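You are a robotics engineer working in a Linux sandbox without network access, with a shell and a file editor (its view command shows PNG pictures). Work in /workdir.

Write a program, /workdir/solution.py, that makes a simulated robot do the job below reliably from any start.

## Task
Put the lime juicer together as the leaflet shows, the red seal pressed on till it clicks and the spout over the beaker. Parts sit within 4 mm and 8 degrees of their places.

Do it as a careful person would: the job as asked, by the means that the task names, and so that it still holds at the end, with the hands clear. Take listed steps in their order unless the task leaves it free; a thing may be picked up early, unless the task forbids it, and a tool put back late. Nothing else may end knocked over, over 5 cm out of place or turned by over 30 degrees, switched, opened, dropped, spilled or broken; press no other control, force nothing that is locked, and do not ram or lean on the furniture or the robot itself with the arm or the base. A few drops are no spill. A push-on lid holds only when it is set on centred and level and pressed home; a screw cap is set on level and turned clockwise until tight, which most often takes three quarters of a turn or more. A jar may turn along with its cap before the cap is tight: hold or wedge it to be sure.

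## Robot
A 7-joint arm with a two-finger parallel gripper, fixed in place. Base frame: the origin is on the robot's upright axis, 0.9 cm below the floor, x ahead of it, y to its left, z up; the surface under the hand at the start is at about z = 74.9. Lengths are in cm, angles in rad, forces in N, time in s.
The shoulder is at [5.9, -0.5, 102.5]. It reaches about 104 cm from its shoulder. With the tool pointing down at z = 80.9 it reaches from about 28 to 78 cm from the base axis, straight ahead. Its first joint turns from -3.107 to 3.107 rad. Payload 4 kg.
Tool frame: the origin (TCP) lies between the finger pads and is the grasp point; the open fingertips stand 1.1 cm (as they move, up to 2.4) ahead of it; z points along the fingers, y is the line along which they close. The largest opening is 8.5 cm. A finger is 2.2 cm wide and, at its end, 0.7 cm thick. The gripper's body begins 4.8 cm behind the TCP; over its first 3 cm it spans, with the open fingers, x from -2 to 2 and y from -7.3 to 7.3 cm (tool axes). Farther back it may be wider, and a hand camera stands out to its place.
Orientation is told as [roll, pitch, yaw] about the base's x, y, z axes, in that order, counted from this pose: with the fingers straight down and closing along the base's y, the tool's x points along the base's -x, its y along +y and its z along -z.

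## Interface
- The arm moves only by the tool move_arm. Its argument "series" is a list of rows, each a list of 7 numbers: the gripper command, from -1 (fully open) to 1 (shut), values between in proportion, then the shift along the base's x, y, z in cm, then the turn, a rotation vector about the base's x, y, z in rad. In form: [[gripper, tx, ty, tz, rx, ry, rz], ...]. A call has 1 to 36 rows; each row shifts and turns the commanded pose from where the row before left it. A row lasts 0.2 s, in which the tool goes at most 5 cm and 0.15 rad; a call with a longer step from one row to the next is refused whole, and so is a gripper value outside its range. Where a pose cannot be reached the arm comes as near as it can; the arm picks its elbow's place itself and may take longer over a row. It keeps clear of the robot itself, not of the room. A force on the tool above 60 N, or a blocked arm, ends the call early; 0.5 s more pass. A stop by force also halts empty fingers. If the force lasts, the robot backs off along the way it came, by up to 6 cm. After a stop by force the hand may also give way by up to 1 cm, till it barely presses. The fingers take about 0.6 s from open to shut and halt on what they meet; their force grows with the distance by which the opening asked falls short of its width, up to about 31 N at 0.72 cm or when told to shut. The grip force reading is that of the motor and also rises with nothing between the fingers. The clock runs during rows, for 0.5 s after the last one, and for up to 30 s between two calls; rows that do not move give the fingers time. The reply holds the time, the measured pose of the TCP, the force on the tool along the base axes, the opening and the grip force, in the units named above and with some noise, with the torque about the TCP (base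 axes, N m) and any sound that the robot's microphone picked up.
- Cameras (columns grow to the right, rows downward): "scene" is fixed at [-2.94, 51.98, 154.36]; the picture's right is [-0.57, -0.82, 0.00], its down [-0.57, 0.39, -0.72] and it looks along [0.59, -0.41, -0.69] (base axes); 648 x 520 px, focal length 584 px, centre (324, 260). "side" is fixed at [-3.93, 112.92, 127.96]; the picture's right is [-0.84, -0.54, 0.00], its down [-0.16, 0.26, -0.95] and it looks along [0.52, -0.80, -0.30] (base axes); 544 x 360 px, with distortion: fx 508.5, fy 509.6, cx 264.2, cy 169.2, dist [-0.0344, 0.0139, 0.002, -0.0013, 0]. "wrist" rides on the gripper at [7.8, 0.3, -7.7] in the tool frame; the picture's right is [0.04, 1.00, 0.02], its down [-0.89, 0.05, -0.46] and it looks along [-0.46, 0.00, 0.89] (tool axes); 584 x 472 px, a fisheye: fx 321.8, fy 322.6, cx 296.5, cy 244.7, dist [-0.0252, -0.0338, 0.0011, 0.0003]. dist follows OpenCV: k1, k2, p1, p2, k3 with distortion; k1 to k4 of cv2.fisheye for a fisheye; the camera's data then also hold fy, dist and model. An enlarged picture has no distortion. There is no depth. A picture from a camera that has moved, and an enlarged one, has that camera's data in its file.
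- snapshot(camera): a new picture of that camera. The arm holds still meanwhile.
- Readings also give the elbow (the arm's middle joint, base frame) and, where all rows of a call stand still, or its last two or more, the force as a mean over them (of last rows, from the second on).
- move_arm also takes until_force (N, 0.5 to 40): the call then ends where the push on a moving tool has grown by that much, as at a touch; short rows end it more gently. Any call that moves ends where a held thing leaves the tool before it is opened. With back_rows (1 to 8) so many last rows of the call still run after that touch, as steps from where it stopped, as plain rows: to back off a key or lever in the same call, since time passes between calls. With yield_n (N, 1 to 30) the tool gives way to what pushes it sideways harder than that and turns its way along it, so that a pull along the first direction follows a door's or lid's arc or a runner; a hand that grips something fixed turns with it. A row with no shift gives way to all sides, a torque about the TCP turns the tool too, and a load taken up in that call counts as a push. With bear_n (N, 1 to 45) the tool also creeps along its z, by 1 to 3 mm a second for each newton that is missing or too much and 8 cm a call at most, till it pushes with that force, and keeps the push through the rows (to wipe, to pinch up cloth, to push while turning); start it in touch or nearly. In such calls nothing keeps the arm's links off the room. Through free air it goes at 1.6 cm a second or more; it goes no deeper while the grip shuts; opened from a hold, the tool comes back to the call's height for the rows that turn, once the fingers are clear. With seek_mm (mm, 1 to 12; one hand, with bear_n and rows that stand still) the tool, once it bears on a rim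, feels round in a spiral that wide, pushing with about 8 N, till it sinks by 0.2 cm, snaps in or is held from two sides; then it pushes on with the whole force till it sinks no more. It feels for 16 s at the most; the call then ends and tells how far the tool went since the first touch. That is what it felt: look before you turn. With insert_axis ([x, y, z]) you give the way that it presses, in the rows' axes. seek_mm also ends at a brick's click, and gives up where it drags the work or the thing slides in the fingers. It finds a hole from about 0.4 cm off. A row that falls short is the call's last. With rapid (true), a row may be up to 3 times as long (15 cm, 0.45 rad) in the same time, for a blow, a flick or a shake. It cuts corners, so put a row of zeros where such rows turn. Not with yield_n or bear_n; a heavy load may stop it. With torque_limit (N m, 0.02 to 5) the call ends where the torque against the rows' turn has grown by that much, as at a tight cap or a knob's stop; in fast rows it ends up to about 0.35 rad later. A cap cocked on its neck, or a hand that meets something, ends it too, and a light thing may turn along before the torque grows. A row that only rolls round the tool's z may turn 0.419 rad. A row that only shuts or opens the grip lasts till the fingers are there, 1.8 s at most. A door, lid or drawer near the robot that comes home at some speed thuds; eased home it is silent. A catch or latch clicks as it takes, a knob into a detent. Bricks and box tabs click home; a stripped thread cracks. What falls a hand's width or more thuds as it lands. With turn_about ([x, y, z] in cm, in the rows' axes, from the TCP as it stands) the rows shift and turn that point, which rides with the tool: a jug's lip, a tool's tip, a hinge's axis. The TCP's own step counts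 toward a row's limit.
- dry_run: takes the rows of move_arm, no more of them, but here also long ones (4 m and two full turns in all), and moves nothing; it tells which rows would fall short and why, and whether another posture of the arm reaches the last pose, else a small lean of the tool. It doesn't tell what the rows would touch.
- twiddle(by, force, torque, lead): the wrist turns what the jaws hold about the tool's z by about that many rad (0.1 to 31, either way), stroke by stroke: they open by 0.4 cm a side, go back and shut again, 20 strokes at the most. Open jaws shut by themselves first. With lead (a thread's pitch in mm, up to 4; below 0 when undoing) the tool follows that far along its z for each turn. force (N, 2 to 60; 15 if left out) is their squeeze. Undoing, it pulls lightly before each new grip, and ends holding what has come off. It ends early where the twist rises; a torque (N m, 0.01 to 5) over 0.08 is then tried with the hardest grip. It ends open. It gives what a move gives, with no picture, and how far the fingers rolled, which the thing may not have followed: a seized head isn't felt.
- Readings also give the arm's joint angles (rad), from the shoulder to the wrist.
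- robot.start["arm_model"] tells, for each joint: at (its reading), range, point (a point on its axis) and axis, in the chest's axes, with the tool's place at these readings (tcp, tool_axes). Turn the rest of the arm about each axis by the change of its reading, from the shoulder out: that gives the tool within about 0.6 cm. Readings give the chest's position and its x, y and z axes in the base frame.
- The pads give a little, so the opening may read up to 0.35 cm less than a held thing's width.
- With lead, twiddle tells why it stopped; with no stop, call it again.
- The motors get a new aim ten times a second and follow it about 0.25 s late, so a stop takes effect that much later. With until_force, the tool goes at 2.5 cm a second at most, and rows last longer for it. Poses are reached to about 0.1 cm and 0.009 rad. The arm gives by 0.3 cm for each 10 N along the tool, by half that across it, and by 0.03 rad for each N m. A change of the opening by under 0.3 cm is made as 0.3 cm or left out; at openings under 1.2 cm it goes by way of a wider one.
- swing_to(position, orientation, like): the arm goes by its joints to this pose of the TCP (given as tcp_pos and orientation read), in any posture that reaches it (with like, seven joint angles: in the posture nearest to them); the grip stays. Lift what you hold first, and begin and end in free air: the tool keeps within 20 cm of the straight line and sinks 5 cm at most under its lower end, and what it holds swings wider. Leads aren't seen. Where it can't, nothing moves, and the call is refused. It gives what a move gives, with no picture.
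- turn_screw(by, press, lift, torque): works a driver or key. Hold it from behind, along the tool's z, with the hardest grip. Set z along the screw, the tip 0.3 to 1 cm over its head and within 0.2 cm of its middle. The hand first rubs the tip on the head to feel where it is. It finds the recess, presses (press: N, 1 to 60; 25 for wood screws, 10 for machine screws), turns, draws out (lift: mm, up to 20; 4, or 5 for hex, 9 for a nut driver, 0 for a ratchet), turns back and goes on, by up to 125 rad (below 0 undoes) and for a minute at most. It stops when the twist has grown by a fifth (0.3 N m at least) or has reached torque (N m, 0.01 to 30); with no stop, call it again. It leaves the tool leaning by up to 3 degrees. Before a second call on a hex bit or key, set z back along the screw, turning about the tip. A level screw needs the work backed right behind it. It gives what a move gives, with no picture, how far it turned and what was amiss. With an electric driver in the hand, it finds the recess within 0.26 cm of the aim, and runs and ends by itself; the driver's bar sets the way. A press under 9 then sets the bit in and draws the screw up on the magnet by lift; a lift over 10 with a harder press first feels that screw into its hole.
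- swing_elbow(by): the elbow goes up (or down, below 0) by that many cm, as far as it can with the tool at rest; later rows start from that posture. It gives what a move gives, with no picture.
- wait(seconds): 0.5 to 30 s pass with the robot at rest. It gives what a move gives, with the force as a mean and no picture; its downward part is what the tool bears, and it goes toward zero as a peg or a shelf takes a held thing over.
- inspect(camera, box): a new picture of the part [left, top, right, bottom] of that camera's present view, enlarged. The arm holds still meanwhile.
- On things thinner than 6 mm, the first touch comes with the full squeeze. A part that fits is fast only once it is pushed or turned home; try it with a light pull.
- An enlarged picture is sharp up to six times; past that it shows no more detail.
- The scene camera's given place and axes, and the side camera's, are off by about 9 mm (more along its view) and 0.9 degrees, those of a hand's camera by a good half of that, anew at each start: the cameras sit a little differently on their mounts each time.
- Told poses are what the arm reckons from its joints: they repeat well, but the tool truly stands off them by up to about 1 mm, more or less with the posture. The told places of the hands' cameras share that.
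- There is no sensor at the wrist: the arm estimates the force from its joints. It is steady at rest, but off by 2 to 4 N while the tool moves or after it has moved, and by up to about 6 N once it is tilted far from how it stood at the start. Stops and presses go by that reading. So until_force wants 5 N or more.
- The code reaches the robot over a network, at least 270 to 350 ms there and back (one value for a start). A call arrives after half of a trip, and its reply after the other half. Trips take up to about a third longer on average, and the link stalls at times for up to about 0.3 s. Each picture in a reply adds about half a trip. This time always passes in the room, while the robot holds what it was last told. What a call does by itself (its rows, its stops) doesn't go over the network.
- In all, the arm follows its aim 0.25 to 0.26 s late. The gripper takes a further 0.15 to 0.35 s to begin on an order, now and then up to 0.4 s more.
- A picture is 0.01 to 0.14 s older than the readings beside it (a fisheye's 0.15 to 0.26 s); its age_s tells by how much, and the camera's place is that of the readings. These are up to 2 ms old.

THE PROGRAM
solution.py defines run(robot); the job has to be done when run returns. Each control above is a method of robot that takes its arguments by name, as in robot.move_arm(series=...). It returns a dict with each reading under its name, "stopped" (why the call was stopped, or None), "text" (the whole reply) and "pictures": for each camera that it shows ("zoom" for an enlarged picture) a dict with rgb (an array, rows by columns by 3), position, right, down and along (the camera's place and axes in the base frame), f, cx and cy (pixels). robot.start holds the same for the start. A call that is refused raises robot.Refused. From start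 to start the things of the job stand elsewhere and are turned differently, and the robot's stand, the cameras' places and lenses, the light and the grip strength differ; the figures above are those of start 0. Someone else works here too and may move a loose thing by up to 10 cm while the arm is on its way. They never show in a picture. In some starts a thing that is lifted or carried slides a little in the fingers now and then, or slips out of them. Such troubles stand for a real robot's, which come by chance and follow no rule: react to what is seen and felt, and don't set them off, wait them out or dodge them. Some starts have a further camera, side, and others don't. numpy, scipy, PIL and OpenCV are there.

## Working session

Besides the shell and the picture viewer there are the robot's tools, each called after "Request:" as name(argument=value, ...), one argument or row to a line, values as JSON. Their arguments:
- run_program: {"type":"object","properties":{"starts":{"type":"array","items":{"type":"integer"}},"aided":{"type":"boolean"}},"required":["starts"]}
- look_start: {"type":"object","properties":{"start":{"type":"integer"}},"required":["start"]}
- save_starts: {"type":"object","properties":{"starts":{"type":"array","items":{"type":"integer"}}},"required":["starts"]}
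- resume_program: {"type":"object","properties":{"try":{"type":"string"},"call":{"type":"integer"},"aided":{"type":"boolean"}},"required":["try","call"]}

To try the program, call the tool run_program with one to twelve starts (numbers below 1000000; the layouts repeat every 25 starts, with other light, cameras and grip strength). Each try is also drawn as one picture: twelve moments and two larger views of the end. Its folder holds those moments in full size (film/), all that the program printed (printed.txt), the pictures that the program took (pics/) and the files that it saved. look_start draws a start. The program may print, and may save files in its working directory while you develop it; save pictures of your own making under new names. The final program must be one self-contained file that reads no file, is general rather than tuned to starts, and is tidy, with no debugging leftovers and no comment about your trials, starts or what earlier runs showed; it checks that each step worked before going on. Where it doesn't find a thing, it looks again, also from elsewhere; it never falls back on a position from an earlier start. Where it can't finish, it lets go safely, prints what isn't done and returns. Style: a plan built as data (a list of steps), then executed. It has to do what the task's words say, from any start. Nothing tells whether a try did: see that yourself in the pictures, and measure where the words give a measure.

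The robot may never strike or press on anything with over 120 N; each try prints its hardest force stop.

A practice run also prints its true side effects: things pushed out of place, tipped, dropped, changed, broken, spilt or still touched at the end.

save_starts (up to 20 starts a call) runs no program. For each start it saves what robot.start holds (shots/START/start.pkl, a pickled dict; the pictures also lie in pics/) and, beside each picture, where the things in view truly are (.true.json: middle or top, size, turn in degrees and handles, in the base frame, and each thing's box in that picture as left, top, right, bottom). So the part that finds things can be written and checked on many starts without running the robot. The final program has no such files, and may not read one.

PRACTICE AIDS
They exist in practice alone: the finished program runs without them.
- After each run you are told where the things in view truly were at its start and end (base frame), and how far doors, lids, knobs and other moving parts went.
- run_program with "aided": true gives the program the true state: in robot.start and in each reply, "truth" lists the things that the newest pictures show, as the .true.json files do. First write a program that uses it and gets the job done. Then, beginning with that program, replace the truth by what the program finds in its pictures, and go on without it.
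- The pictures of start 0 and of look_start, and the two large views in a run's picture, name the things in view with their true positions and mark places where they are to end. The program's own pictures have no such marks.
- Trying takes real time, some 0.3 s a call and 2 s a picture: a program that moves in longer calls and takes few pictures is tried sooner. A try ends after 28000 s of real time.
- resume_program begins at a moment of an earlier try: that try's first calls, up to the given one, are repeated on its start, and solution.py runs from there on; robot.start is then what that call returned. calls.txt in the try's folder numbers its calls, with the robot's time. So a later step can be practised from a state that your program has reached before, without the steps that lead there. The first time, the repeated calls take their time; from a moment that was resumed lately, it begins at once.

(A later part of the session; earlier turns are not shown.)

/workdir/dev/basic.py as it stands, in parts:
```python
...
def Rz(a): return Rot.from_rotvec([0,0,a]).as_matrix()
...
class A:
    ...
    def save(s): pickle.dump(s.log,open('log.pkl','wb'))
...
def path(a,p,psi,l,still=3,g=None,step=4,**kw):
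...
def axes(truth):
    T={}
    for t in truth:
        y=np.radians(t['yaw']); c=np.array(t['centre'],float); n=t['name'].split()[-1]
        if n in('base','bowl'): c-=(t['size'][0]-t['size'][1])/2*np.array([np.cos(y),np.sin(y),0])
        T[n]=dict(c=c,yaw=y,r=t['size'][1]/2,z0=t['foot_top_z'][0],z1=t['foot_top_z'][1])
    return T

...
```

View /tmp/a.png

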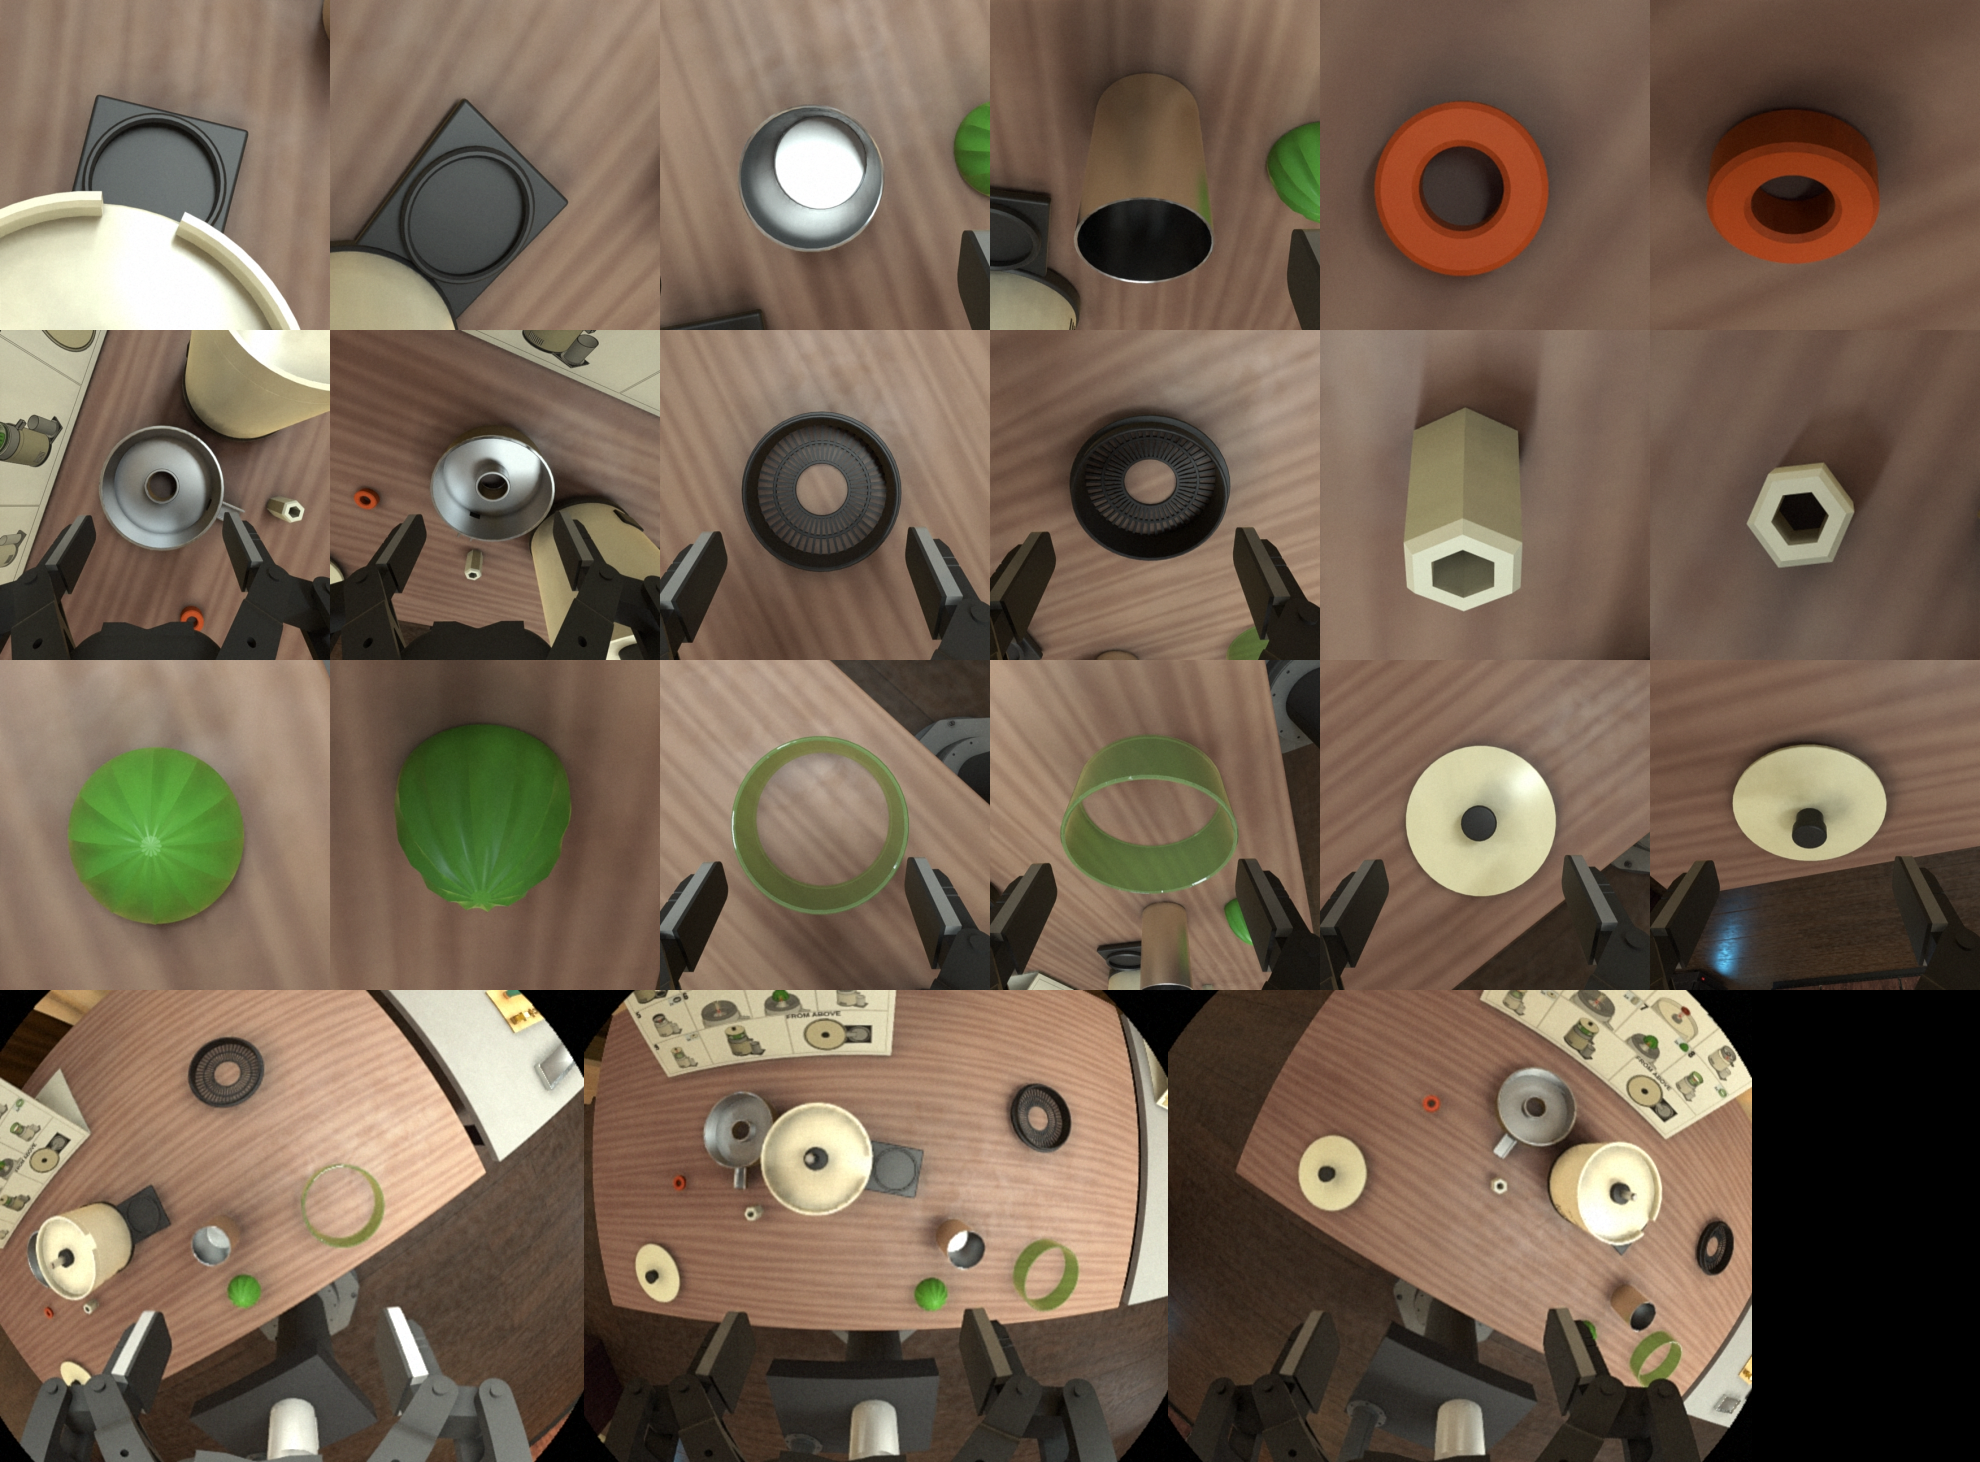

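```bash
cd /workdir && cat > dev/geomfit.py <<'E'
"""Offline: measure part dimensions from multi-view zooms."""
import pickle,sys,numpy as np,cv2
from scipy.spatial.transform import Rotation as Rot
from scipy.ndimage import gaussian_filter1d
sys.path.insert(0,'/workdir/dev')
from basic import axes,Rz,tool_R
L=pickle.load(open('/workdir/runs/006_start11/log.pkl','rb'))
T={}
for l in L: T.update(axes(l['truth']))
def cam(pic,d):
    R=np.c_[pic['right'],pic['down'],pic['along']]; R=Rot.from_matrix(R).as_matrix()
    return pic['position']+R@d[:3], R@Rot.from_rotvec(d[3:6]).as_matrix()
def proj(pic,d,P):
    C,R=cam(pic,d); q=(P-C)@R
    return q[:,:2]/q[:,2:]*pic['f']+[pic['cx']-.5,pic['cy']-.5]
def inside_poly(poly,r,z,m=.03):
    res=.01; W=int(8/res);H=int(19/res)
    key=np.round(poly,2).tobytes()
    if key not in _c:
        im=np.zeros((H,2*W),np.uint8)
        for sg in (1,-1): cv2.fillPoly(im,[np.round(np.c_[W+sg*poly[:,0]/res,(poly[:,1]+1)/res]).astype(np.int32)],1)
        if len(_c)>12:_c.clear()
        _c[key]=cv2.erode(im,np.ones((7,7),np.uint8))
    return _c[key][np.clip((z+1)/res+.5,0,H-1).astype(int),np.clip(W+r/res+.5,0,2*W-1).astype(int)]>0
_c={}
def norm(s,P):
    x=P[...,0]-s.get('at',0);y=P[...,1]
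    k=s.get('kind','round')
    if k=='round': r=np.hypot(x,y)
    elif k=='hex': r=np.maximum(abs(x),abs(x)*.5+abs(y)*.8660254)
    else: y=y-s.get('aty',0); r=np.maximum(abs(x)-s['st'],abs(y))
    if s.get('gap'): r=np.where(abs(np.arctan2(y,x))<s['gap'],99,r)
    return r
def edges(S,eye):
    P=[];Tn=[]
    def line(a,b,n=8):
        t=(np.arange(n)[:,None]+.5)/n*.9+.05; P.append(a+(b-a)*t); Tn.append(np.tile((b-a)/(np.linalg.norm(b-a)+1e-9),(n,1)))
    for s in S:
        pr=np.array(s['pr'],float);k=s.get('kind','round');o=np.array([s.get('at',0),s.get('aty',0),0])
        for i,(r,z) in enumerate(pr):
            r2,z2=pr[(i+1)%len(pr)]
            if k=='round':
                g=s.get('gap',0); a=g+(np.arange(60)+.5)/60*(2*np.pi-2*g)
                if r>0 and i not in s.get('smooth',()): P.append(o+np.c_[r*np.cos(a),r*np.sin(a),0*a+z]);Tn.append(np.c_[-np.sin(a),np.cos(a),0*a])
                ang=[g,-g] if g else []
                if abs(z2-z)>1e-6 and r+r2>0:
                    e=eye-o; c=(r-(r2-r)/(z2-z)*(z-e[2]))/np.hypot(*e[:2]); h=np.arccos(c) if abs(c)<1 else np.nan
                    ang+=[np.arctan2(e[1],e[0])+h,np.arctan2(e[1],e[0])-h]
                for b in ang: line(o+[r*np.cos(b),r*np.sin(b),z],o+[r2*np.cos(b),r2*np.sin(b),z2])
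            else:
                def cor(r,z):
                    if k=='hex': a=np.radians(30+60*np.arange(6)); return o+np.c_[r/.8660254*np.cos(a),r/.8660254*np.sin(a),0*a+z]
                    return o+np.array([[r+s['st'],r,z],[-r-s['st'],r,z],[-r-s['st'],-r,z],[r+s['st'],-r,z]])
                if r>0:
                    c=cor(r,z)
                    for j in range(len(c)):
                        line(c[j-1],c[j])
                        if abs(z2-z)>1e-6: line(c[j],cor(r2,z2)[j])
    return np.vstack(P),np.vstack(Tn)
def visible(S,P,eye):
    ok=np.isfinite(P).all(1); P=np.nan_to_num(P)
    d=eye-P; d/=np.linalg.norm(d,axis=1)[:,None]
    Q=P[:,None]+d[:,None]*np.arange(.04,15,.06)[None,:,None]
    for s in S:
        if not s.get('clear'): ok&=~inside_poly(np.array(s['pr'],float),norm(s,Q),Q[...,2]).any(1)
    return ok
def match(img,u,n,sig):
    o=np.arange(-np.ceil(3*sig)-3,np.ceil(3*sig)+3.1,.5); t=n[:,::-1]*[1,-1]
    v=0
    for k in (-2,0,2):
        q=(u[:,None]+n[:,None]*o[None,:,None]+k*t[:,None]).astype(np.float32)
        v=v+cv2.remap(img,q[...,0],q[...,1],cv2.INTER_LINEAR,borderMode=cv2.BORDER_REPLICATE)/3
    g=np.linalg.norm(gaussian_filter1d(v,1.4,axis=1,order=1),axis=2)*2
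    pk=(g[:,1:-1]>g[:,:-2])&(g[:,1:-1]>=g[:,2:]); w=g[:,1:-1]**2/(g[:,1:-1]**2+6**2)
    sc=pk*w*np.exp(-o[1:-1]**2/2/sig**2); j=sc.argmax(1); i=np.arange(len(u))
    a,b,c=g[i,j],g[i,j+1],g[i,j+2]
    return o[j+1]+.25*np.clip((a-c)/(a-2*b+c-1e-9),-1,1), w[i,j]*(sc.max(1)>1e-3)
def solve(shape,p,free,views,sigs,vs=None,out=None,prior={}):
    """p: dict with dims + x,y,z,yaw,c0..c5; vs: per-view shift sigma"""
    p=dict(p); free=list(free)
    for i in range(len(views)):
        for k in 'xyz':
            p.setdefault(f'v{i}{k}',0.)
            if vs: free.append(f'v{i}{k}')
    imgs=[v['pic']['rgb'].astype(np.float32) for v in views]
    def pix(p,i,full=False):
        d=np.array([p[f'c{k}'] for k in range(6)]); pic=views[i]['pic']
        t=np.array([p[k]+p[f'v{i}{k}'] for k in 'xyz']);R=Rz(p['yaw'])
        eye=(cam(pic,d)[0]-t)@R; S=shape(p); P,Tn=edges(S,eye)
        u=proj(pic,d,P@R.T+t)
        if not full: return u
        e=proj(pic,d,(P+.01*Tn)@R.T+t)-u; e/=np.linalg.norm(e,axis=1)[:,None]+1e-12
        ok=visible(S,P,eye)&(u>4).all(1)&(u<579).all(1)
        return u,e[:,::-1]*[1,-1],ok
    for sig in sigs:
        A=[];B=[];W=[];show=[]
        for i in range(len(views)):
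            u,n,ok=pix(p,i,True)
            if ok.sum()<3: continue
            o,w=match(imgs[i],u[ok],n[ok],sig); J=np.zeros((ok.sum(),len(free)))
            for j,k in enumerate(free):
                if k[0]=='v' and k[1:-1].isdigit() and int(k[1:-1])!=i: continue
                q=dict(p);q[k]+=1e-4; J[:,j]=np.nan_to_num(((pix(q,i)-u)*n).sum(1)[ok]/1e-4)
            A.append(J);B.append(o);W.append(w);show.append((i,u[ok],o,w))
        A=np.vstack(A);B=np.hstack(B);W=np.hstack(W);x=np.zeros(len(free))
        isv=np.array([k[0]=='v' and k[1:-1].isdigit() for k in free])
        lam=np.where(isv,30/(vs or 1)**2,0); damp=np.array([3e4 if k in('c3','c4','c5','yaw') else 200 for k in free])
        for it in range(8):
            w=W/(1+((B-A@x)/(.6*sig))**2)**2
            x=np.linalg.solve(A.T@(A*w[:,None])+np.diag(lam+damp),A.T@(w*B)-lam*np.array([p[k] for k in free]))
        for k,v in zip(free,x): p[k]+=v
    print('inl %.2f'%((W*(abs(B)<1)).sum()/W.sum()),{k:round(float(p[k]),3) for k,v in zip(free,isv) if not v},'vmax %.3f'%max(abs(v) for k,v in p.items() if k[0]=='v' and k[1].isdigit()))
    if out:
        ims=[]
        for i,u,o,w in show:
            im=views[i]['pic']['rgb'].copy()
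            for a,b,c in zip(u,o,w): cv2.circle(im,tuple(np.round(a*16).astype(int)),16,(0,255,255) if abs(b)<1 and c>.3 else (255,0,255),-1,cv2.LINE_AA,4)
            ims.append(im)
        ims=[ims[k] for k in out[1]]
        cv2.imwrite(out[0],np.hstack(ims)[...,::-1])
    return p
def V(*tags): return [l for l in L if l['tag'] in tags]
def init(n,c=np.zeros(6),**d):
    t=T[n]; return dict(x=t['c'][0],y=t['c'][1],z=t['z0'],yaw=t['yaw'],**{f'c{k}':c[k] for k in range(6)},**d)
E
cat > /tmp/g1.py <<'E'
import sys; sys.path.insert(0,'/workdir/dev')
from geomfit import *
from scipy.optimize import least_squares
print([ (t['name'],t['size']) for t in L[1]['truth']])
# rough camera calibration from seal centroid and lid knob
obs=[]
for l in V('sealz'):
    im=l['pic']['rgb'].astype(float); m=(im[...,0]>1.9*im[...,1])&(im[...,0]>2.5*im[...,2])
    c=max(cv2.findContours(m.astype(np.uint8),cv2.RETR_EXTERNAL,1)[0],key=cv2.contourArea); M=cv2.moments(cv2.convexHull(c)); obs.append((0,l['pic'],[M['m10']/M['m00'],M['m01']/M['m00']]))
for l in V('lidz'):
    im=l['pic']['rgb'].astype(float); m=im.max(2)<100
    u=proj(l['pic'],np.zeros(6),T['lid']['c'][None]+[0,0,.5])[0]
    n,lab,st,ce=cv2.connectedComponentsWithStats(m.astype(np.uint8)); k=min([k for k in range(1,n) if st[k,4]>500],key=lambda k:np.linalg.norm(ce[k]-u)); obs.append((1,l['pic'],ce[k]))
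X0=np.array([T['seal']['c'],T['lid']['c']+[0,0,.5]])
f=lambda x:np.hstack([(proj(p,x[:6],(X0+x[6:].reshape(2,3))[k][None])[0]-u)/p['f']*17 for k,p,u in obs]+[x[3:6]*3])
r=least_squares(f,np.zeros(12)); print(r.x.round(4),r.fun.round(2)); np.save('/tmp/c0.npy',r.x[:6])
E
python3 /tmp/g1.py
```

```text
[('juicer base', [20.9, 13.7, 16.7]), ('juice beaker', [5.6, 5.6, 8.5]), ('juice bowl', [15.5, 12.1, 4.2]), ('pulp sieve', [12.1, 12.1, 3.1]), ('drive coupling', [2.0, 2.3, 3.2]), ('reamer cone', [5.6, 5.6, 4.5]), ('splash guard', [12.1, 12.1, 5.0]), ('juicer lid', [12.3, 12.3, 3.5]), ('shaft seal', [2.6, 2.6, 0.9])]
[ 6.9730e-01 -1.1432e+00 -6.8353e+00  8.0000e-04 -5.8000e-03  2.1000e-03
 -2.0300e-02 -2.6200e-02 -2.1140e-01 -5.9900e-02  1.0240e-01  4.7710e-01] [ 0.01 -0.01  0.01  0.01  0.   -0.01 -0.01  0.    0.03  0.01 -0.    0.01
 -0.    0.   -0.02 -0.02 -0.   -0.   -0.01  0.03  0.   -0.03 -0.01  0.03
  0.    0.    0.   -0.03  0.   -0.02  0.01]
```

```bash
cd /workdir && sed -i 's/\[x\[3:6\]\*3\]/[x[3:6]*3,x[:3]*.06]/' /tmp/g1.py && python3 /tmp/g1.py | sed -n 2,3p && cat > /tmp/g2.py <<'E'
import sys; sys.path.insert(0,'/workdir/dev')
from geomfit import *
c0=np.load('/tmp/c0.npy')
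def base(p):
    return [dict(pr=[(0,0),(p['fr'],0),(p['fr'],p['fh']),(p['br'],p['fh']),(p['br'],p['deck']),(p['bo'],p['deck']),(p['bo'],p['boh']),(0,p['boh'])]),
      dict(pr=[(p['ri'],p['deck']),(p['br'],p['deck']),(p['br'],p['rh']),(p['ri'],p['rh'])],gap=p['gap']),
      dict(kind='hex',pr=[(0,p['boh']),(p['sh'],p['boh']),(p['sh'],p['s1']),(p['st'],p['s2']),(0,p['s2'])]),
      dict(kind='box',at=p['te']-p['tw']-1.5,st=1.5,pr=[(0,0),(p['tw'],0),(p['tw'],p['th']),(0,p['th'])]),
      dict(at=p['ra'],pr=[(p['r0'],p['th']),(p['r1'],p['th']),(p['r1'],p['rz']),(p['r0'],p['rz'])])]
p=init('base',c0,fr=6.85,fh=1,br=6.65,deck=12,bo=1.35,boh=13.3,ri=6.25,rh=13.2,gap=.2,sh=.5,s1=16.3,st=.33,s2=16.7,te=14.05,tw=3.9,th=.6,ra=10.2,r0=3.0,r1=3.3,rz=1.1)
C=[f'c{k}' for k in range(6)]
p=solve(base,p,['x','y','z','yaw']+C,V('basez','trayz'),[10,7,5,4,3],out=('/tmp/a.png',[0,2,5]))
pickle.dump(p,open('/tmp/pb.pkl','wb'))
E
time python3 /tmp/g2.py
```

```text
[ 0.3425 -0.3235 -0.1727  0.0052  0.0023 -0.001  -0.0188 -0.0102 -0.1357
 -0.0374  0.0838  0.2586] [ 0.   -0.    0.01  0.02 -0.02 -0.01 -0.01  0.    0.01  0.01 -0.    0.02
inl 0.51 {'x': 56.93, 'y': 5.627, 'z': 73.663, 'yaw': -1.759, 'c0': 0.324, 'c1': -0.177, 'c2': -0.79, 'c3': 0.011, 'c4': 0.001, 'c5': -0.02} vmax 0.000
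real	0m5.953s
user	0m5.713s
sys	0m0.432s
```

View /tmp/a.png

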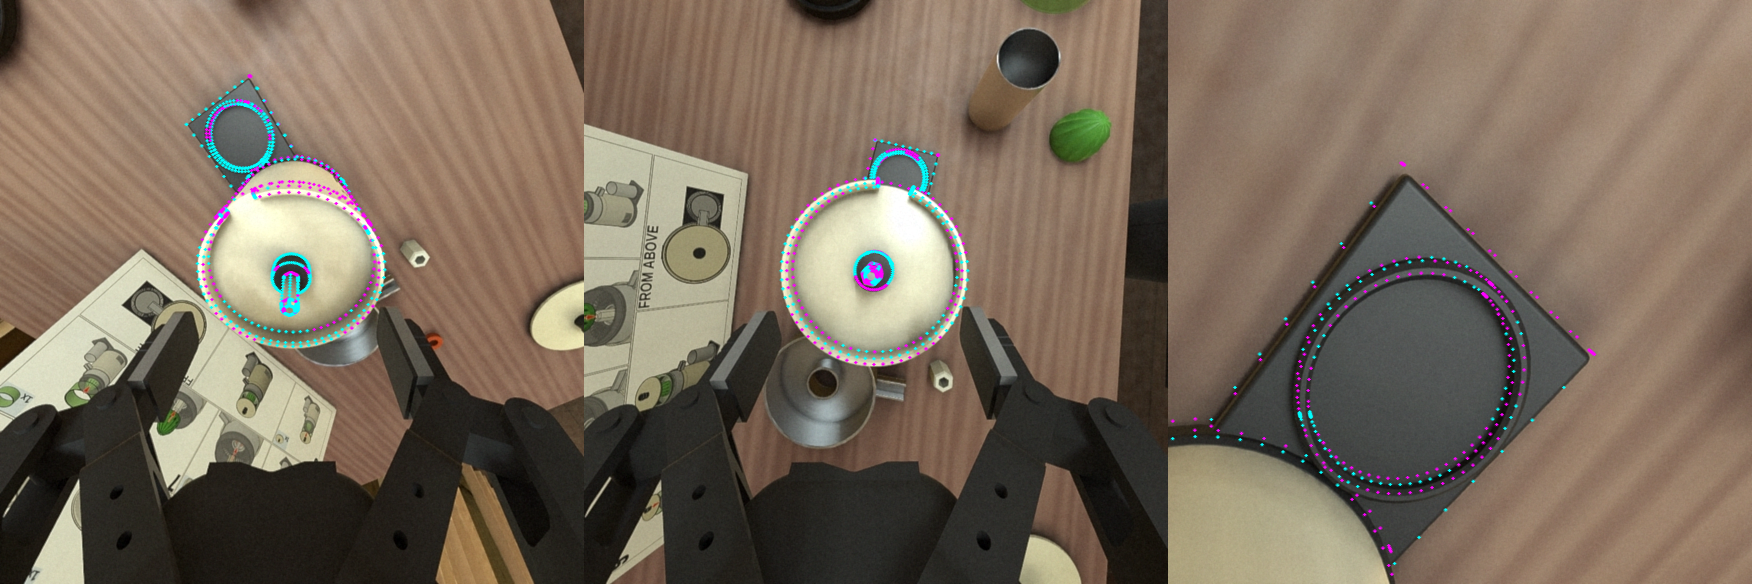

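```bash
cd /workdir && python3 - <<'E'
s=open('/tmp/g2.py').read()
s=s[:s.index("p=init(")]
open('dev/gshapes.py','w').write(s+'''C=[f'c{k}' for k in range(6)]
POSE=['x','y','z','yaw']
''')
E
cat > /tmp/g2.py <<'E'
import sys; sys.path.insert(0,'/workdir/dev')
from gshapes import *
p=init('base',c0,fr=6.85,fh=1,br=6.55,deck=12.05,bo=1.35,boh=13.3,ri=6.2,rh=13.25,gap=.21,sh=.5,s1=16.3,st=.33,s2=16.7,te=14.05,tw=3.8,th=.6,ra=10.25,r0=3.05,r1=3.35,rz=1.1)
p=solve(base,p,['x','y','yaw']+C+['br','rh','ri','deck','bo','boh'],V('basez','trayz'),[6,5,4,3,3])
D='fr fh br deck bo boh ri rh gap sh s1 st s2 te tw th ra r0 r1 rz'.split()
p=solve(base,p,POSE+C+D,V('basez','trayz','shaftz'),[4,4,3,3,2,2,1.5,1.5,1,1],vs=.03,out=('/tmp/a.png',[1,7,8]))
pickle.dump(p,open('/tmp/pb.pkl','wb'))
E
time python3 /tmp/g2.py
```

```text
inl 0.60 {'x': 56.95, 'y': 5.666, 'yaw': -1.764, 'c0': 0.394, 'c1': -0.117, 'c2': -0.472, 'c3': 0.014, 'c4': -0.002, 'c5': -0.014, 'br': 6.491, 'rh': 13.394, 'ri': 6.223, 'deck': 11.923, 'bo': 1.365, 'boh': 13.167} vmax 0.000
inl 0.80 {'x': 56.952, 'y': 5.679, 'z': 73.833, 'yaw': -1.772, 'c0': 0.441, 'c1': -0.237, 'c2': -0.579, 'c3': 0.009, 'c4': -0.004, 'c5': -0.011, 'fr': 6.767, 'fh': 1.178, 'br': 6.537, 'deck': 11.755, 'bo': 1.391, 'boh': 12.875, 'ri': 6.277, 'rh': 13.157, 'gap': 0.188, 'sh': 0.503, 's1': 16.044, 'st': 0.329, 's2': 16.345, 'te': 13.909, 'tw': 3.74, 'th': 0.739, 'ra': 10.249, 'r0': 3.017, 'r1': 3.313, 'rz': 0.988} vmax 0.021
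real	0m34.257s
user	0m35.157s
sys	0m0.460s
```

View /tmp/a.png

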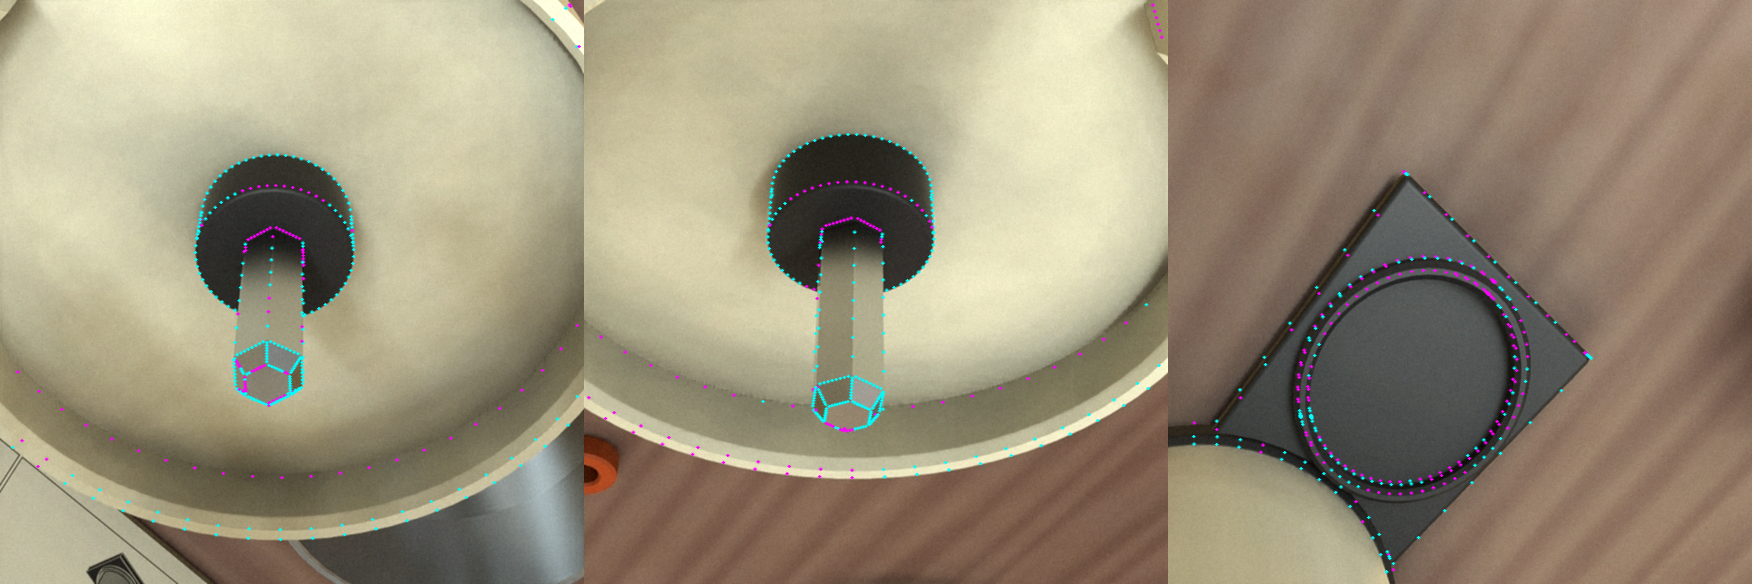

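```bash
cd /workdir && cat > dev/ba.py <<'E'
import sys; sys.path.insert(0,'/workdir/dev')
import pickle,numpy as np,cv2,itertools
from scipy.spatial.transform import Rotation as Rot
from scipy.optimize import least_squares
def rays(p,u,off=.5):
    a=(u+off-[p['cx'],p['cy']])/[p['f'],p.get('fy',p['f'])]
    if p.get('model')=='fisheye':
        td=np.linalg.norm(a,axis=1);t=td.copy();k=p['dist']
        for _ in range(20): t=td/(1+k[0]*t**2+k[1]*t**4+k[2]*t**6+k[3]*t**8)
        return np.c_[a/td[:,None]*np.sin(t)[:,None],np.cos(t)]
    d=np.c_[a,np.ones(len(a))]; return d/np.linalg.norm(d,axis=1)[:,None]
def ba(pics,off=.5):
    sift=cv2.SIFT_create(1200,contrastThreshold=.02,enable_precise_upscale=True);F=[]
    for p in pics:
        k,d=sift.detectAndCompute(cv2.cvtColor(p['rgb'],cv2.COLOR_RGB2GRAY),None)
        u=np.array([q.pt for q in k]);ok=np.array([q.size<8 for q in k]); F.append((rays(p,u[ok],off),d[ok]))
    R0=np.array([Rot.from_matrix(np.c_[p['right'],p['down'],p['along']]).as_matrix() for p in pics]);C0=np.array([p['position'] for p in pics])
    bf=cv2.BFMatcher();I=[];J=[];A=[];B=[]
    for i,j in itertools.combinations(range(len(pics)),2):
        if np.linalg.norm(C0[i]-C0[j])<4: continue
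        m=[a for a,b in bf.knnMatch(F[i][1],F[j][1],k=2) if a.distance<.7*b.distance]
        for a in m:
            x,y=F[i][0][a.queryIdx],F[j][0][a.trainIdx]
            if x@y<.9999: I.append(i);J.append(j);A.append(x);B.append(y)
    I,J,A,B=map(np.array,(I,J,A,B));n=len(pics)
    def res(x,v=None):
        C=C0+R0@x[:3];R=R0@Rot.from_rotvec(x[3:6]).as_matrix()
        if len(x)>6: v=x[6:].reshape(n,6); C=C+v[:,:3]; R=Rot.from_rotvec(v[:,3:]).as_matrix()@R
        a=np.einsum('nij,nj->ni',R[I],A);b=np.einsum('nij,nj->ni',R[J],B);t=C[J]-C[I]
        return (np.cross(a,b)*t).sum(1)/np.sqrt((np.cross(a,t)**2).sum(1)+(np.cross(b,t)**2).sum(1))*320
    x=np.zeros(6)
    for th in (15,5,2):
        ok=abs(res(x))<th;I,J,A,B=I[ok],J[ok],A[ok],B[ok]
        x=least_squares(res,x,loss='cauchy',f_scale=th/6).x
    print(len(I),x.round(4),np.median(abs(res(x))))
    sg=np.tile([.04]*3+[.001]*3,n)
    def f(y):
        r=res(y); return np.r_[np.sign(r)*np.sqrt(np.log1p((r/.5)**2))*.5,y[6:]/sg]
    y=least_squares(f,np.r_[x,np.zeros(6*n)],x_scale=np.r_[[.1]*3,[.003]*3,sg],max_nfev=15).x
    print(y[:6].round(4),np.median(abs(res(y))),y[6:].reshape(n,6).std(0).round(4))
    return y[:6]
if __name__=='__main__':
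    L=pickle.load(open(sys.argv[1],'rb'))
    np.save('/tmp/c0.npy',ba([l['pic'] for l in L if l['pic'].get('model')=='fisheye']))
    ba([l['pic'] for l in L if l['tag'] in('basez','bowlz')])
E
time python3 dev/ba.py runs/006_start11/log.pkl; python3 - <<'E'
import sys; sys.path.insert(0,'/workdir/dev')
from ba import *
L=pickle.load(open('/workdir/runs/006_start11/log.pkl','rb'))
sift=cv2.SIFT_create(1500,contrastThreshold=.02,enable_precise_upscale=True)
for i,l in enumerate(L):
    if l['tag'] in('base','bowl') and i<50:
        a,b=l['pic'],L[i+1]['pic']
        (k1,d1),(k2,d2)=[sift.detectAndCompute(cv2.cvtColor(p['rgb'],cv2.COLOR_RGB2GRAY),None) for p in(a,b)]
        m=[x for x,y in cv2.BFMatcher().knnMatch(d1,d2,k=2) if x.distance<.6*y.distance]
        r1=rays(a,np.array([k1[x.queryIdx].pt for x in m]));r2=rays(b,np.array([k2[x.trainIdx].pt for x in m]))
        print(len(m),np.median(r1-r2,0).round(5)*a['f'],b['f'],(a['position']-b['position']).round(2),(a['along']-b['along']).round(4))
E
```

```text
6390 [ 0.4691 -0.2135 -0.7135  0.0105 -0.0047 -0.0099] 0.33209303691651715
[ 0.4668 -0.2034 -0.7284  0.0109 -0.0048 -0.0103] 0.240142088089202 [0.0091 0.0087 0.0129 0.0002 0.0003 0.0002]
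728 [ 0.4582 -0.2387 -0.7687  0.0104 -0.0046 -0.0089] 0.22309656023424176
[ 0.4273 -0.2637 -0.7148  0.0098 -0.0039 -0.0091] 0.1571249787309492 [0.0085 0.0073 0.0075 0.0001 0.0002 0.0001]
108 [-0.41796 -0.0162   0.01944] 259.6 [ 0.    0.   -0.01] [-0.0001  0.      0.    ]
69 [-0.30132 -0.17172 -0.06156] 260.7 [ 0.   -0.01 -0.01] [-0.0001  0.      0.    ]
71 [-0.41148 -0.11988 -0.00972] 353.4 [0. 0. 0.] [0.0001 0.     0.    ]
85 [-0.41472 -0.39528 -0.00972] 259.6 [0. 0. 0.] [0. 0. 0.]
75 [-0.28512 -0.26892 -0.04536] 350.7 [ 0.    0.   -0.01] [-0.0001  0.      0.    ]
72 [-0.12636 -0.12312 -0.04536] 352.0 [0.   0.   0.01] [0. 0. 0.]
64 [-0.31104 -0.23328 -0.11988] 259.8 [0. 0. 0.] [-0.0001  0.0001  0.    ]
104 [-0.2268  -0.1134  -0.05508] 260.9 [0. 0. 0.] [0. 0. 0.]
real	0m20.478s
user	0m34.592s
sys	0m0.765s
```

```bash
cd /workdir && python3 -c "
import numpy as np; np.save('/tmp/c0.npy',[.455,-.225,-.72,.0103,-.0044,-.0098])" && cat >> dev/gshapes.py <<'E'
def beaker(p): return [dict(pr=[(0,0),(p['r'],0),(p['r'],p['h']),(p['ri'],p['h']),(p['ri'],p['f']),(0,p['f'])])]
def seal(p): return [dict(pr=[(p['ri'],0),(p['r'],0),(p['r'],p['h1']),(p['r2'],p['h']),(p['ri2'],p['h']),(p['ri'],p['h2'])])]
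def bowl(p): return [dict(pr=[(p['ti'],0),(p['r'],0),(p['r'],p['h']),(p['ri'],p['h']),(p['ri'],p['f']),(p['to'],p['f']),(p['to'],p['th']),(p['ti'],p['th'])])]
def sieve(p): return [dict(pr=[(p['hole'],0),(p['rb'],0),(p['rb'],p['z1']),(p['rf'],p['z1']),(p['rf'],p['z2']),(p['r'],p['z2']),(p['r'],p['h']),(p['ri'],p['h']),(p['ri'],p['f']),(p['hole'],p['f'])])]
def coupling(p): return [dict(kind='hex',pr=[(p['ri'],0),(p['r'],0),(p['r'],p['h1']),(p['r2'],p['h']),(p['ri'],p['h'])])]
def cone(p): return [dict(pr=[(0,0),(p['r'],0),(p['r1'],1),(p['r2'],2),(p['r3'],3),(p['r4'],4),(.4,4.5),(0,4.5)],smooth=(2,3,4,5,6))]
def guard(p): return [dict(clear=1,pr=[(p['ri'],0),(p['r'],0),(p['r'],p['h']),(p['ri'],p['h'])])]
def lid(p): return [dict(pr=[(0,0),(p['rs'],0),(p['rs'],p['z1']),(p['r'],p['z1']),(p['r'],p['z2']),(p['k1'],p['z3']),(p['k1'],p['z4']),(p['k2'],p['z4']),(p['k2'],p['h']),(0,p['h'])])]
def vote(p,views,rmax,z0,z1,at=0,res=.02):
    r,z=np.meshgrid(np.arange(res,rmax,res),np.arange(z1,z0,-res)); acc=np.zeros(r.shape);cnt=acc+1e-6
    d=np.array([p[k] for k in C])
    for v in views:
        im=cv2.GaussianBlur(np.sqrt(v['pic']['rgb'].astype(np.float32)+3)*22,(0,0),.8); gx=cv2.Sobel(im,-1,1,0)/8;gy=cv2.Sobel(im,-1,0,1)/8
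        G=np.dstack([(gx*gx).sum(2),(gx*gy).sum(2),(gy*gy).sum(2)]); loc=cv2.GaussianBlur(G[...,0]+G[...,2],(0,0),2); G=G/(loc[...,None]+10)
        for a in np.arange(0,6.28,.17):
            P=np.c_[p['x']+at*np.cos(p['yaw'])+r.ravel()*np.cos(a),p['y']+at*np.sin(p['yaw'])+r.ravel()*np.sin(a),p['z']+z.ravel()]
            u=proj(v['pic'],d,P); e=proj(v['pic'],d,P+[-.01*np.sin(a),.01*np.cos(a),0])-u; e/=np.linalg.norm(e,axis=1)[:,None]
            U=u.reshape(*r.shape,2).astype(np.float32); g=cv2.remap(G,U[...,0],U[...,1],1).reshape(-1,3)
            acc+=(g[:,0]*e[:,1]**2-2*g[:,1]*e[:,0]*e[:,1]+g[:,2]*e[:,0]**2).reshape(r.shape); cnt+=((U>0)&(U<583)).all(2)
    acc/=np.maximum(cnt,cnt.max()*.3)
    pk=(acc==cv2.dilate(acc,np.ones((7,5))))&(acc>.3*acc.max())
    print(sorted([(round(float(a),2),round(float(b),2),round(float(c),2)) for a,b,c in zip(acc[pk],r[pk],z[pk])],reverse=True)[:12])
    im=cv2.cvtColor((acc/acc.max()*255).astype(np.uint8),cv2.COLOR_GRAY2BGR)
    for a in np.arange(1,rmax):
        for b in np.arange(np.ceil(z0),z1): cv2.circle(im,(int(round(a/res-1)),int(round((z1-b)/res))),1,(0,0,255))
    return im
E
cat > /tmp/g3.py <<'E'
import sys; sys.path.insert(0,'/workdir/dev')
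from gshapes import *
G=dict(beaker=dict(r=2.81,h=8.53,ri=2.7,f=.3),seal=dict(ri=.63,r=1.3,h1=.8,r2=1.2,h=.9,ri2=.73,h2=.8),bowl=dict(ti=1.55,r=6.03,h=4.22,ri=5.83,f=.2,to=1.75,th=2.4),
 sieve=dict(hole=2.1,rb=5.6,z1=1.6,rf=6.03,z2=1.9,r=5.6,h=3.11,ri=5.4,f=.2),coupling=dict(ri=.55,r=1,h1=3,r2=.85,h=3.21),cone=dict(r=2.8,r1=2.75,r2=2.5,r3=2.05,r4=1.25),guard=dict(ri=5.8,r=6.03,h=5.02),lid=dict(rs=5.6,z1=.9,r=6.13,z2=1.1,k1=1.1,z3=1.2,z4=2.6,k2=1.3,h=3.5))
Ps={};ims=[]
for n,g in G.items():
    p=init(n,c0,**g); f=globals()[n]; print(n)
    p=solve(f,p,['x','y'],V(n+'z'),[5,3,2,1.5]); Ps[n]=p
    rm={'seal':1.7,'coupling':0,'cone':0,'beaker':3.4}.get(n,6.6)
    if rm: ims.append(vote(p,V(n+'z'),rm,-.5,g['h']+.5,res=.008 if n=='seal' else .02))
p=pickle.load(open('/tmp/pb.pkl','rb')); p.update(zip(C,c0)); p['z']=73.6
ims.append(vote(p,V('basez','shaftz'),7,11,14.5)); ims.append(vote(p,V('trayz'),4.4,-.5,2.5,at=10.28,res=.01)); ims.append(vote(p,V('trayz','basez','bowlz'),7.3,-.5,2.5))
pickle.dump(Ps,open('/tmp/ps.pkl','wb'))
m=np.zeros((720,1500,3),np.uint8);x=y=0
for im in ims:
    if x+im.shape[1]>1500: x=200;y+=350
    m[y:y+im.shape[0],x:x+im.shape[1]]=im[:720-y];x+=im.shape[1]+5
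cv2.imwrite('/tmp/a.png',m)
E
time python3 /tmp/g3.py
```

```text
beaker
inl 0.55 {'x': 44.147, 'y': -13.61} vmax 0.000
[(1.73, 2.68, 8.47), (1.02, 2.82, 8.49), (0.84, 2.74, 0.05), (0.6, 2.44, 8.75), (0.59, 2.36, 8.81), (0.58, 2.86, 7.81), (0.57, 2.48, 7.87), (0.56, 2.48, 8.05), (0.55, 2.62, -0.35), (0.55, 2.54, 7.99), (0.54, 2.24, 8.95), (0.52, 2.72, 8.85)]
seal
inl 0.48 {'x': 55.178, 'y': 33.375} vmax 0.000
[(1.14, 0.63, 0.78), (1.06, 1.3, 0.78), (1.01, 0.64, 0.74), (0.91, 0.74, 0.9), (0.85, 1.2, 0.89), (0.83, 0.74, 0.85), (0.76, 1.21, 0.84), (0.67, 1.32, 0.11), (0.67, 1.3, 0.03), (0.55, 0.65, 0.02), (0.54, 0.64, 0.08), (0.53, 0.73, 0.64)]
bowl
inl 0.50 {'x': 62.507, 'y': 19.458} vmax 0.000
[(1.64, 1.56, 2.54), (1.41, 5.72, 4.12), (1.28, 6.0, 4.14), (1.03, 1.84, 2.54), (0.93, 5.86, 4.46), (0.85, 1.86, 2.08), (0.77, 1.58, 0.12), (0.75, 5.9, -0.34), (0.75, 1.86, 0.48), (0.73, 5.76, 0.34), (0.73, 1.88, -0.22), (0.73, 1.8, 0.28)]
sieve
inl 0.63 {'x': 64.314, 'y': -29.586} vmax 0.000
[(2.1, 2.08, 0.09), (1.49, 6.04, 1.77), (1.46, 5.98, 1.97), (1.39, 5.32, 3.21), (1.37, 5.6, 2.91), (1.32, 5.42, 2.79), (1.18, 5.48, 3.07), (1.06, 5.26, 0.09), (1.05, 5.26, 2.95), (0.96, 5.58, 2.05), (0.84, 5.4, 3.37), (0.83, 5.06, 3.49)]
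coupling
inl 0.44 {'x': 49.206, 'y': 18.252} vmax 0.000
cone
inl 0.42 {'x': 34.223, 'y': -10.234} vmax 0.000
guard
inl 0.53 {'x': 37.039, 'y': -31.475} vmax 0.000
[(1.5, 5.7, 4.9), (1.46, 6.02, 4.88), (1.38, 5.7, 0.08), (1.08, 6.02, 0.08), (1.07, 5.92, 5.0), (0.94, 5.6, 5.2), (0.86, 5.98, -0.26), (0.77, 5.56, 0.64), (0.58, 6.44, 3.2), (0.56, 6.04, 4.12), (0.55, 6.36, 3.44), (0.55, 6.3, 3.58)]
lid
inl 0.50 {'x': 38.062, 'y': 42.575} vmax 0.000
[(2.06, 6.12, 0.92), (1.74, 1.28, 3.34), (0.92, 1.08, 1.36), (0.67, 1.28, 1.82), (0.63, 6.4, 0.62)]
[(1.9, 6.58, 13.42), (1.56, 1.4, 13.12), (1.42, 6.16, 13.22), (1.09, 1.42, 12.04), (1.03, 6.7, 13.04), (0.9, 6.84, 12.56), (0.86, 6.22, 13.76), (0.85, 6.44, 12.92), (0.84, 5.98, 13.74), (0.84, 5.9, 14.06), (0.84, 5.88, 12.24), (0.82, 5.9, 12.12)]
[(0.81, 3.1, 1.55), (0.75, 3.26, 1.54), (0.69, 2.95, 1.39), (0.67, 3.41, 1.4), (0.66, 3.29, 1.68), (0.61, 3.41, 1.07), (0.6, 3.15, 1.9), (0.59, 3.38, 0.7), (0.57, 3.08, 2.15), (0.56, 3.33, 1.26), (0.56, 3.01, 0.47), (0.54, 3.18, 2.11)]
[(0.69, 6.6, 1.34), (0.4, 6.96, 2.44), (0.38, 6.82, 0.24), (0.37, 6.74, -0.08), (0.37, 6.72, -0.18), (0.36, 6.82, 1.02), (0.36, 6.56, 0.26), (0.35, 6.92, 1.96), (0.35, 6.66, -0.46), (0.32, 6.86, 1.4), (0.32, 6.44, -0.48), (0.32, 0.02, -0.38)]
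real	0m27.237s
user	0m31.664s
sys	0m0.307s
```

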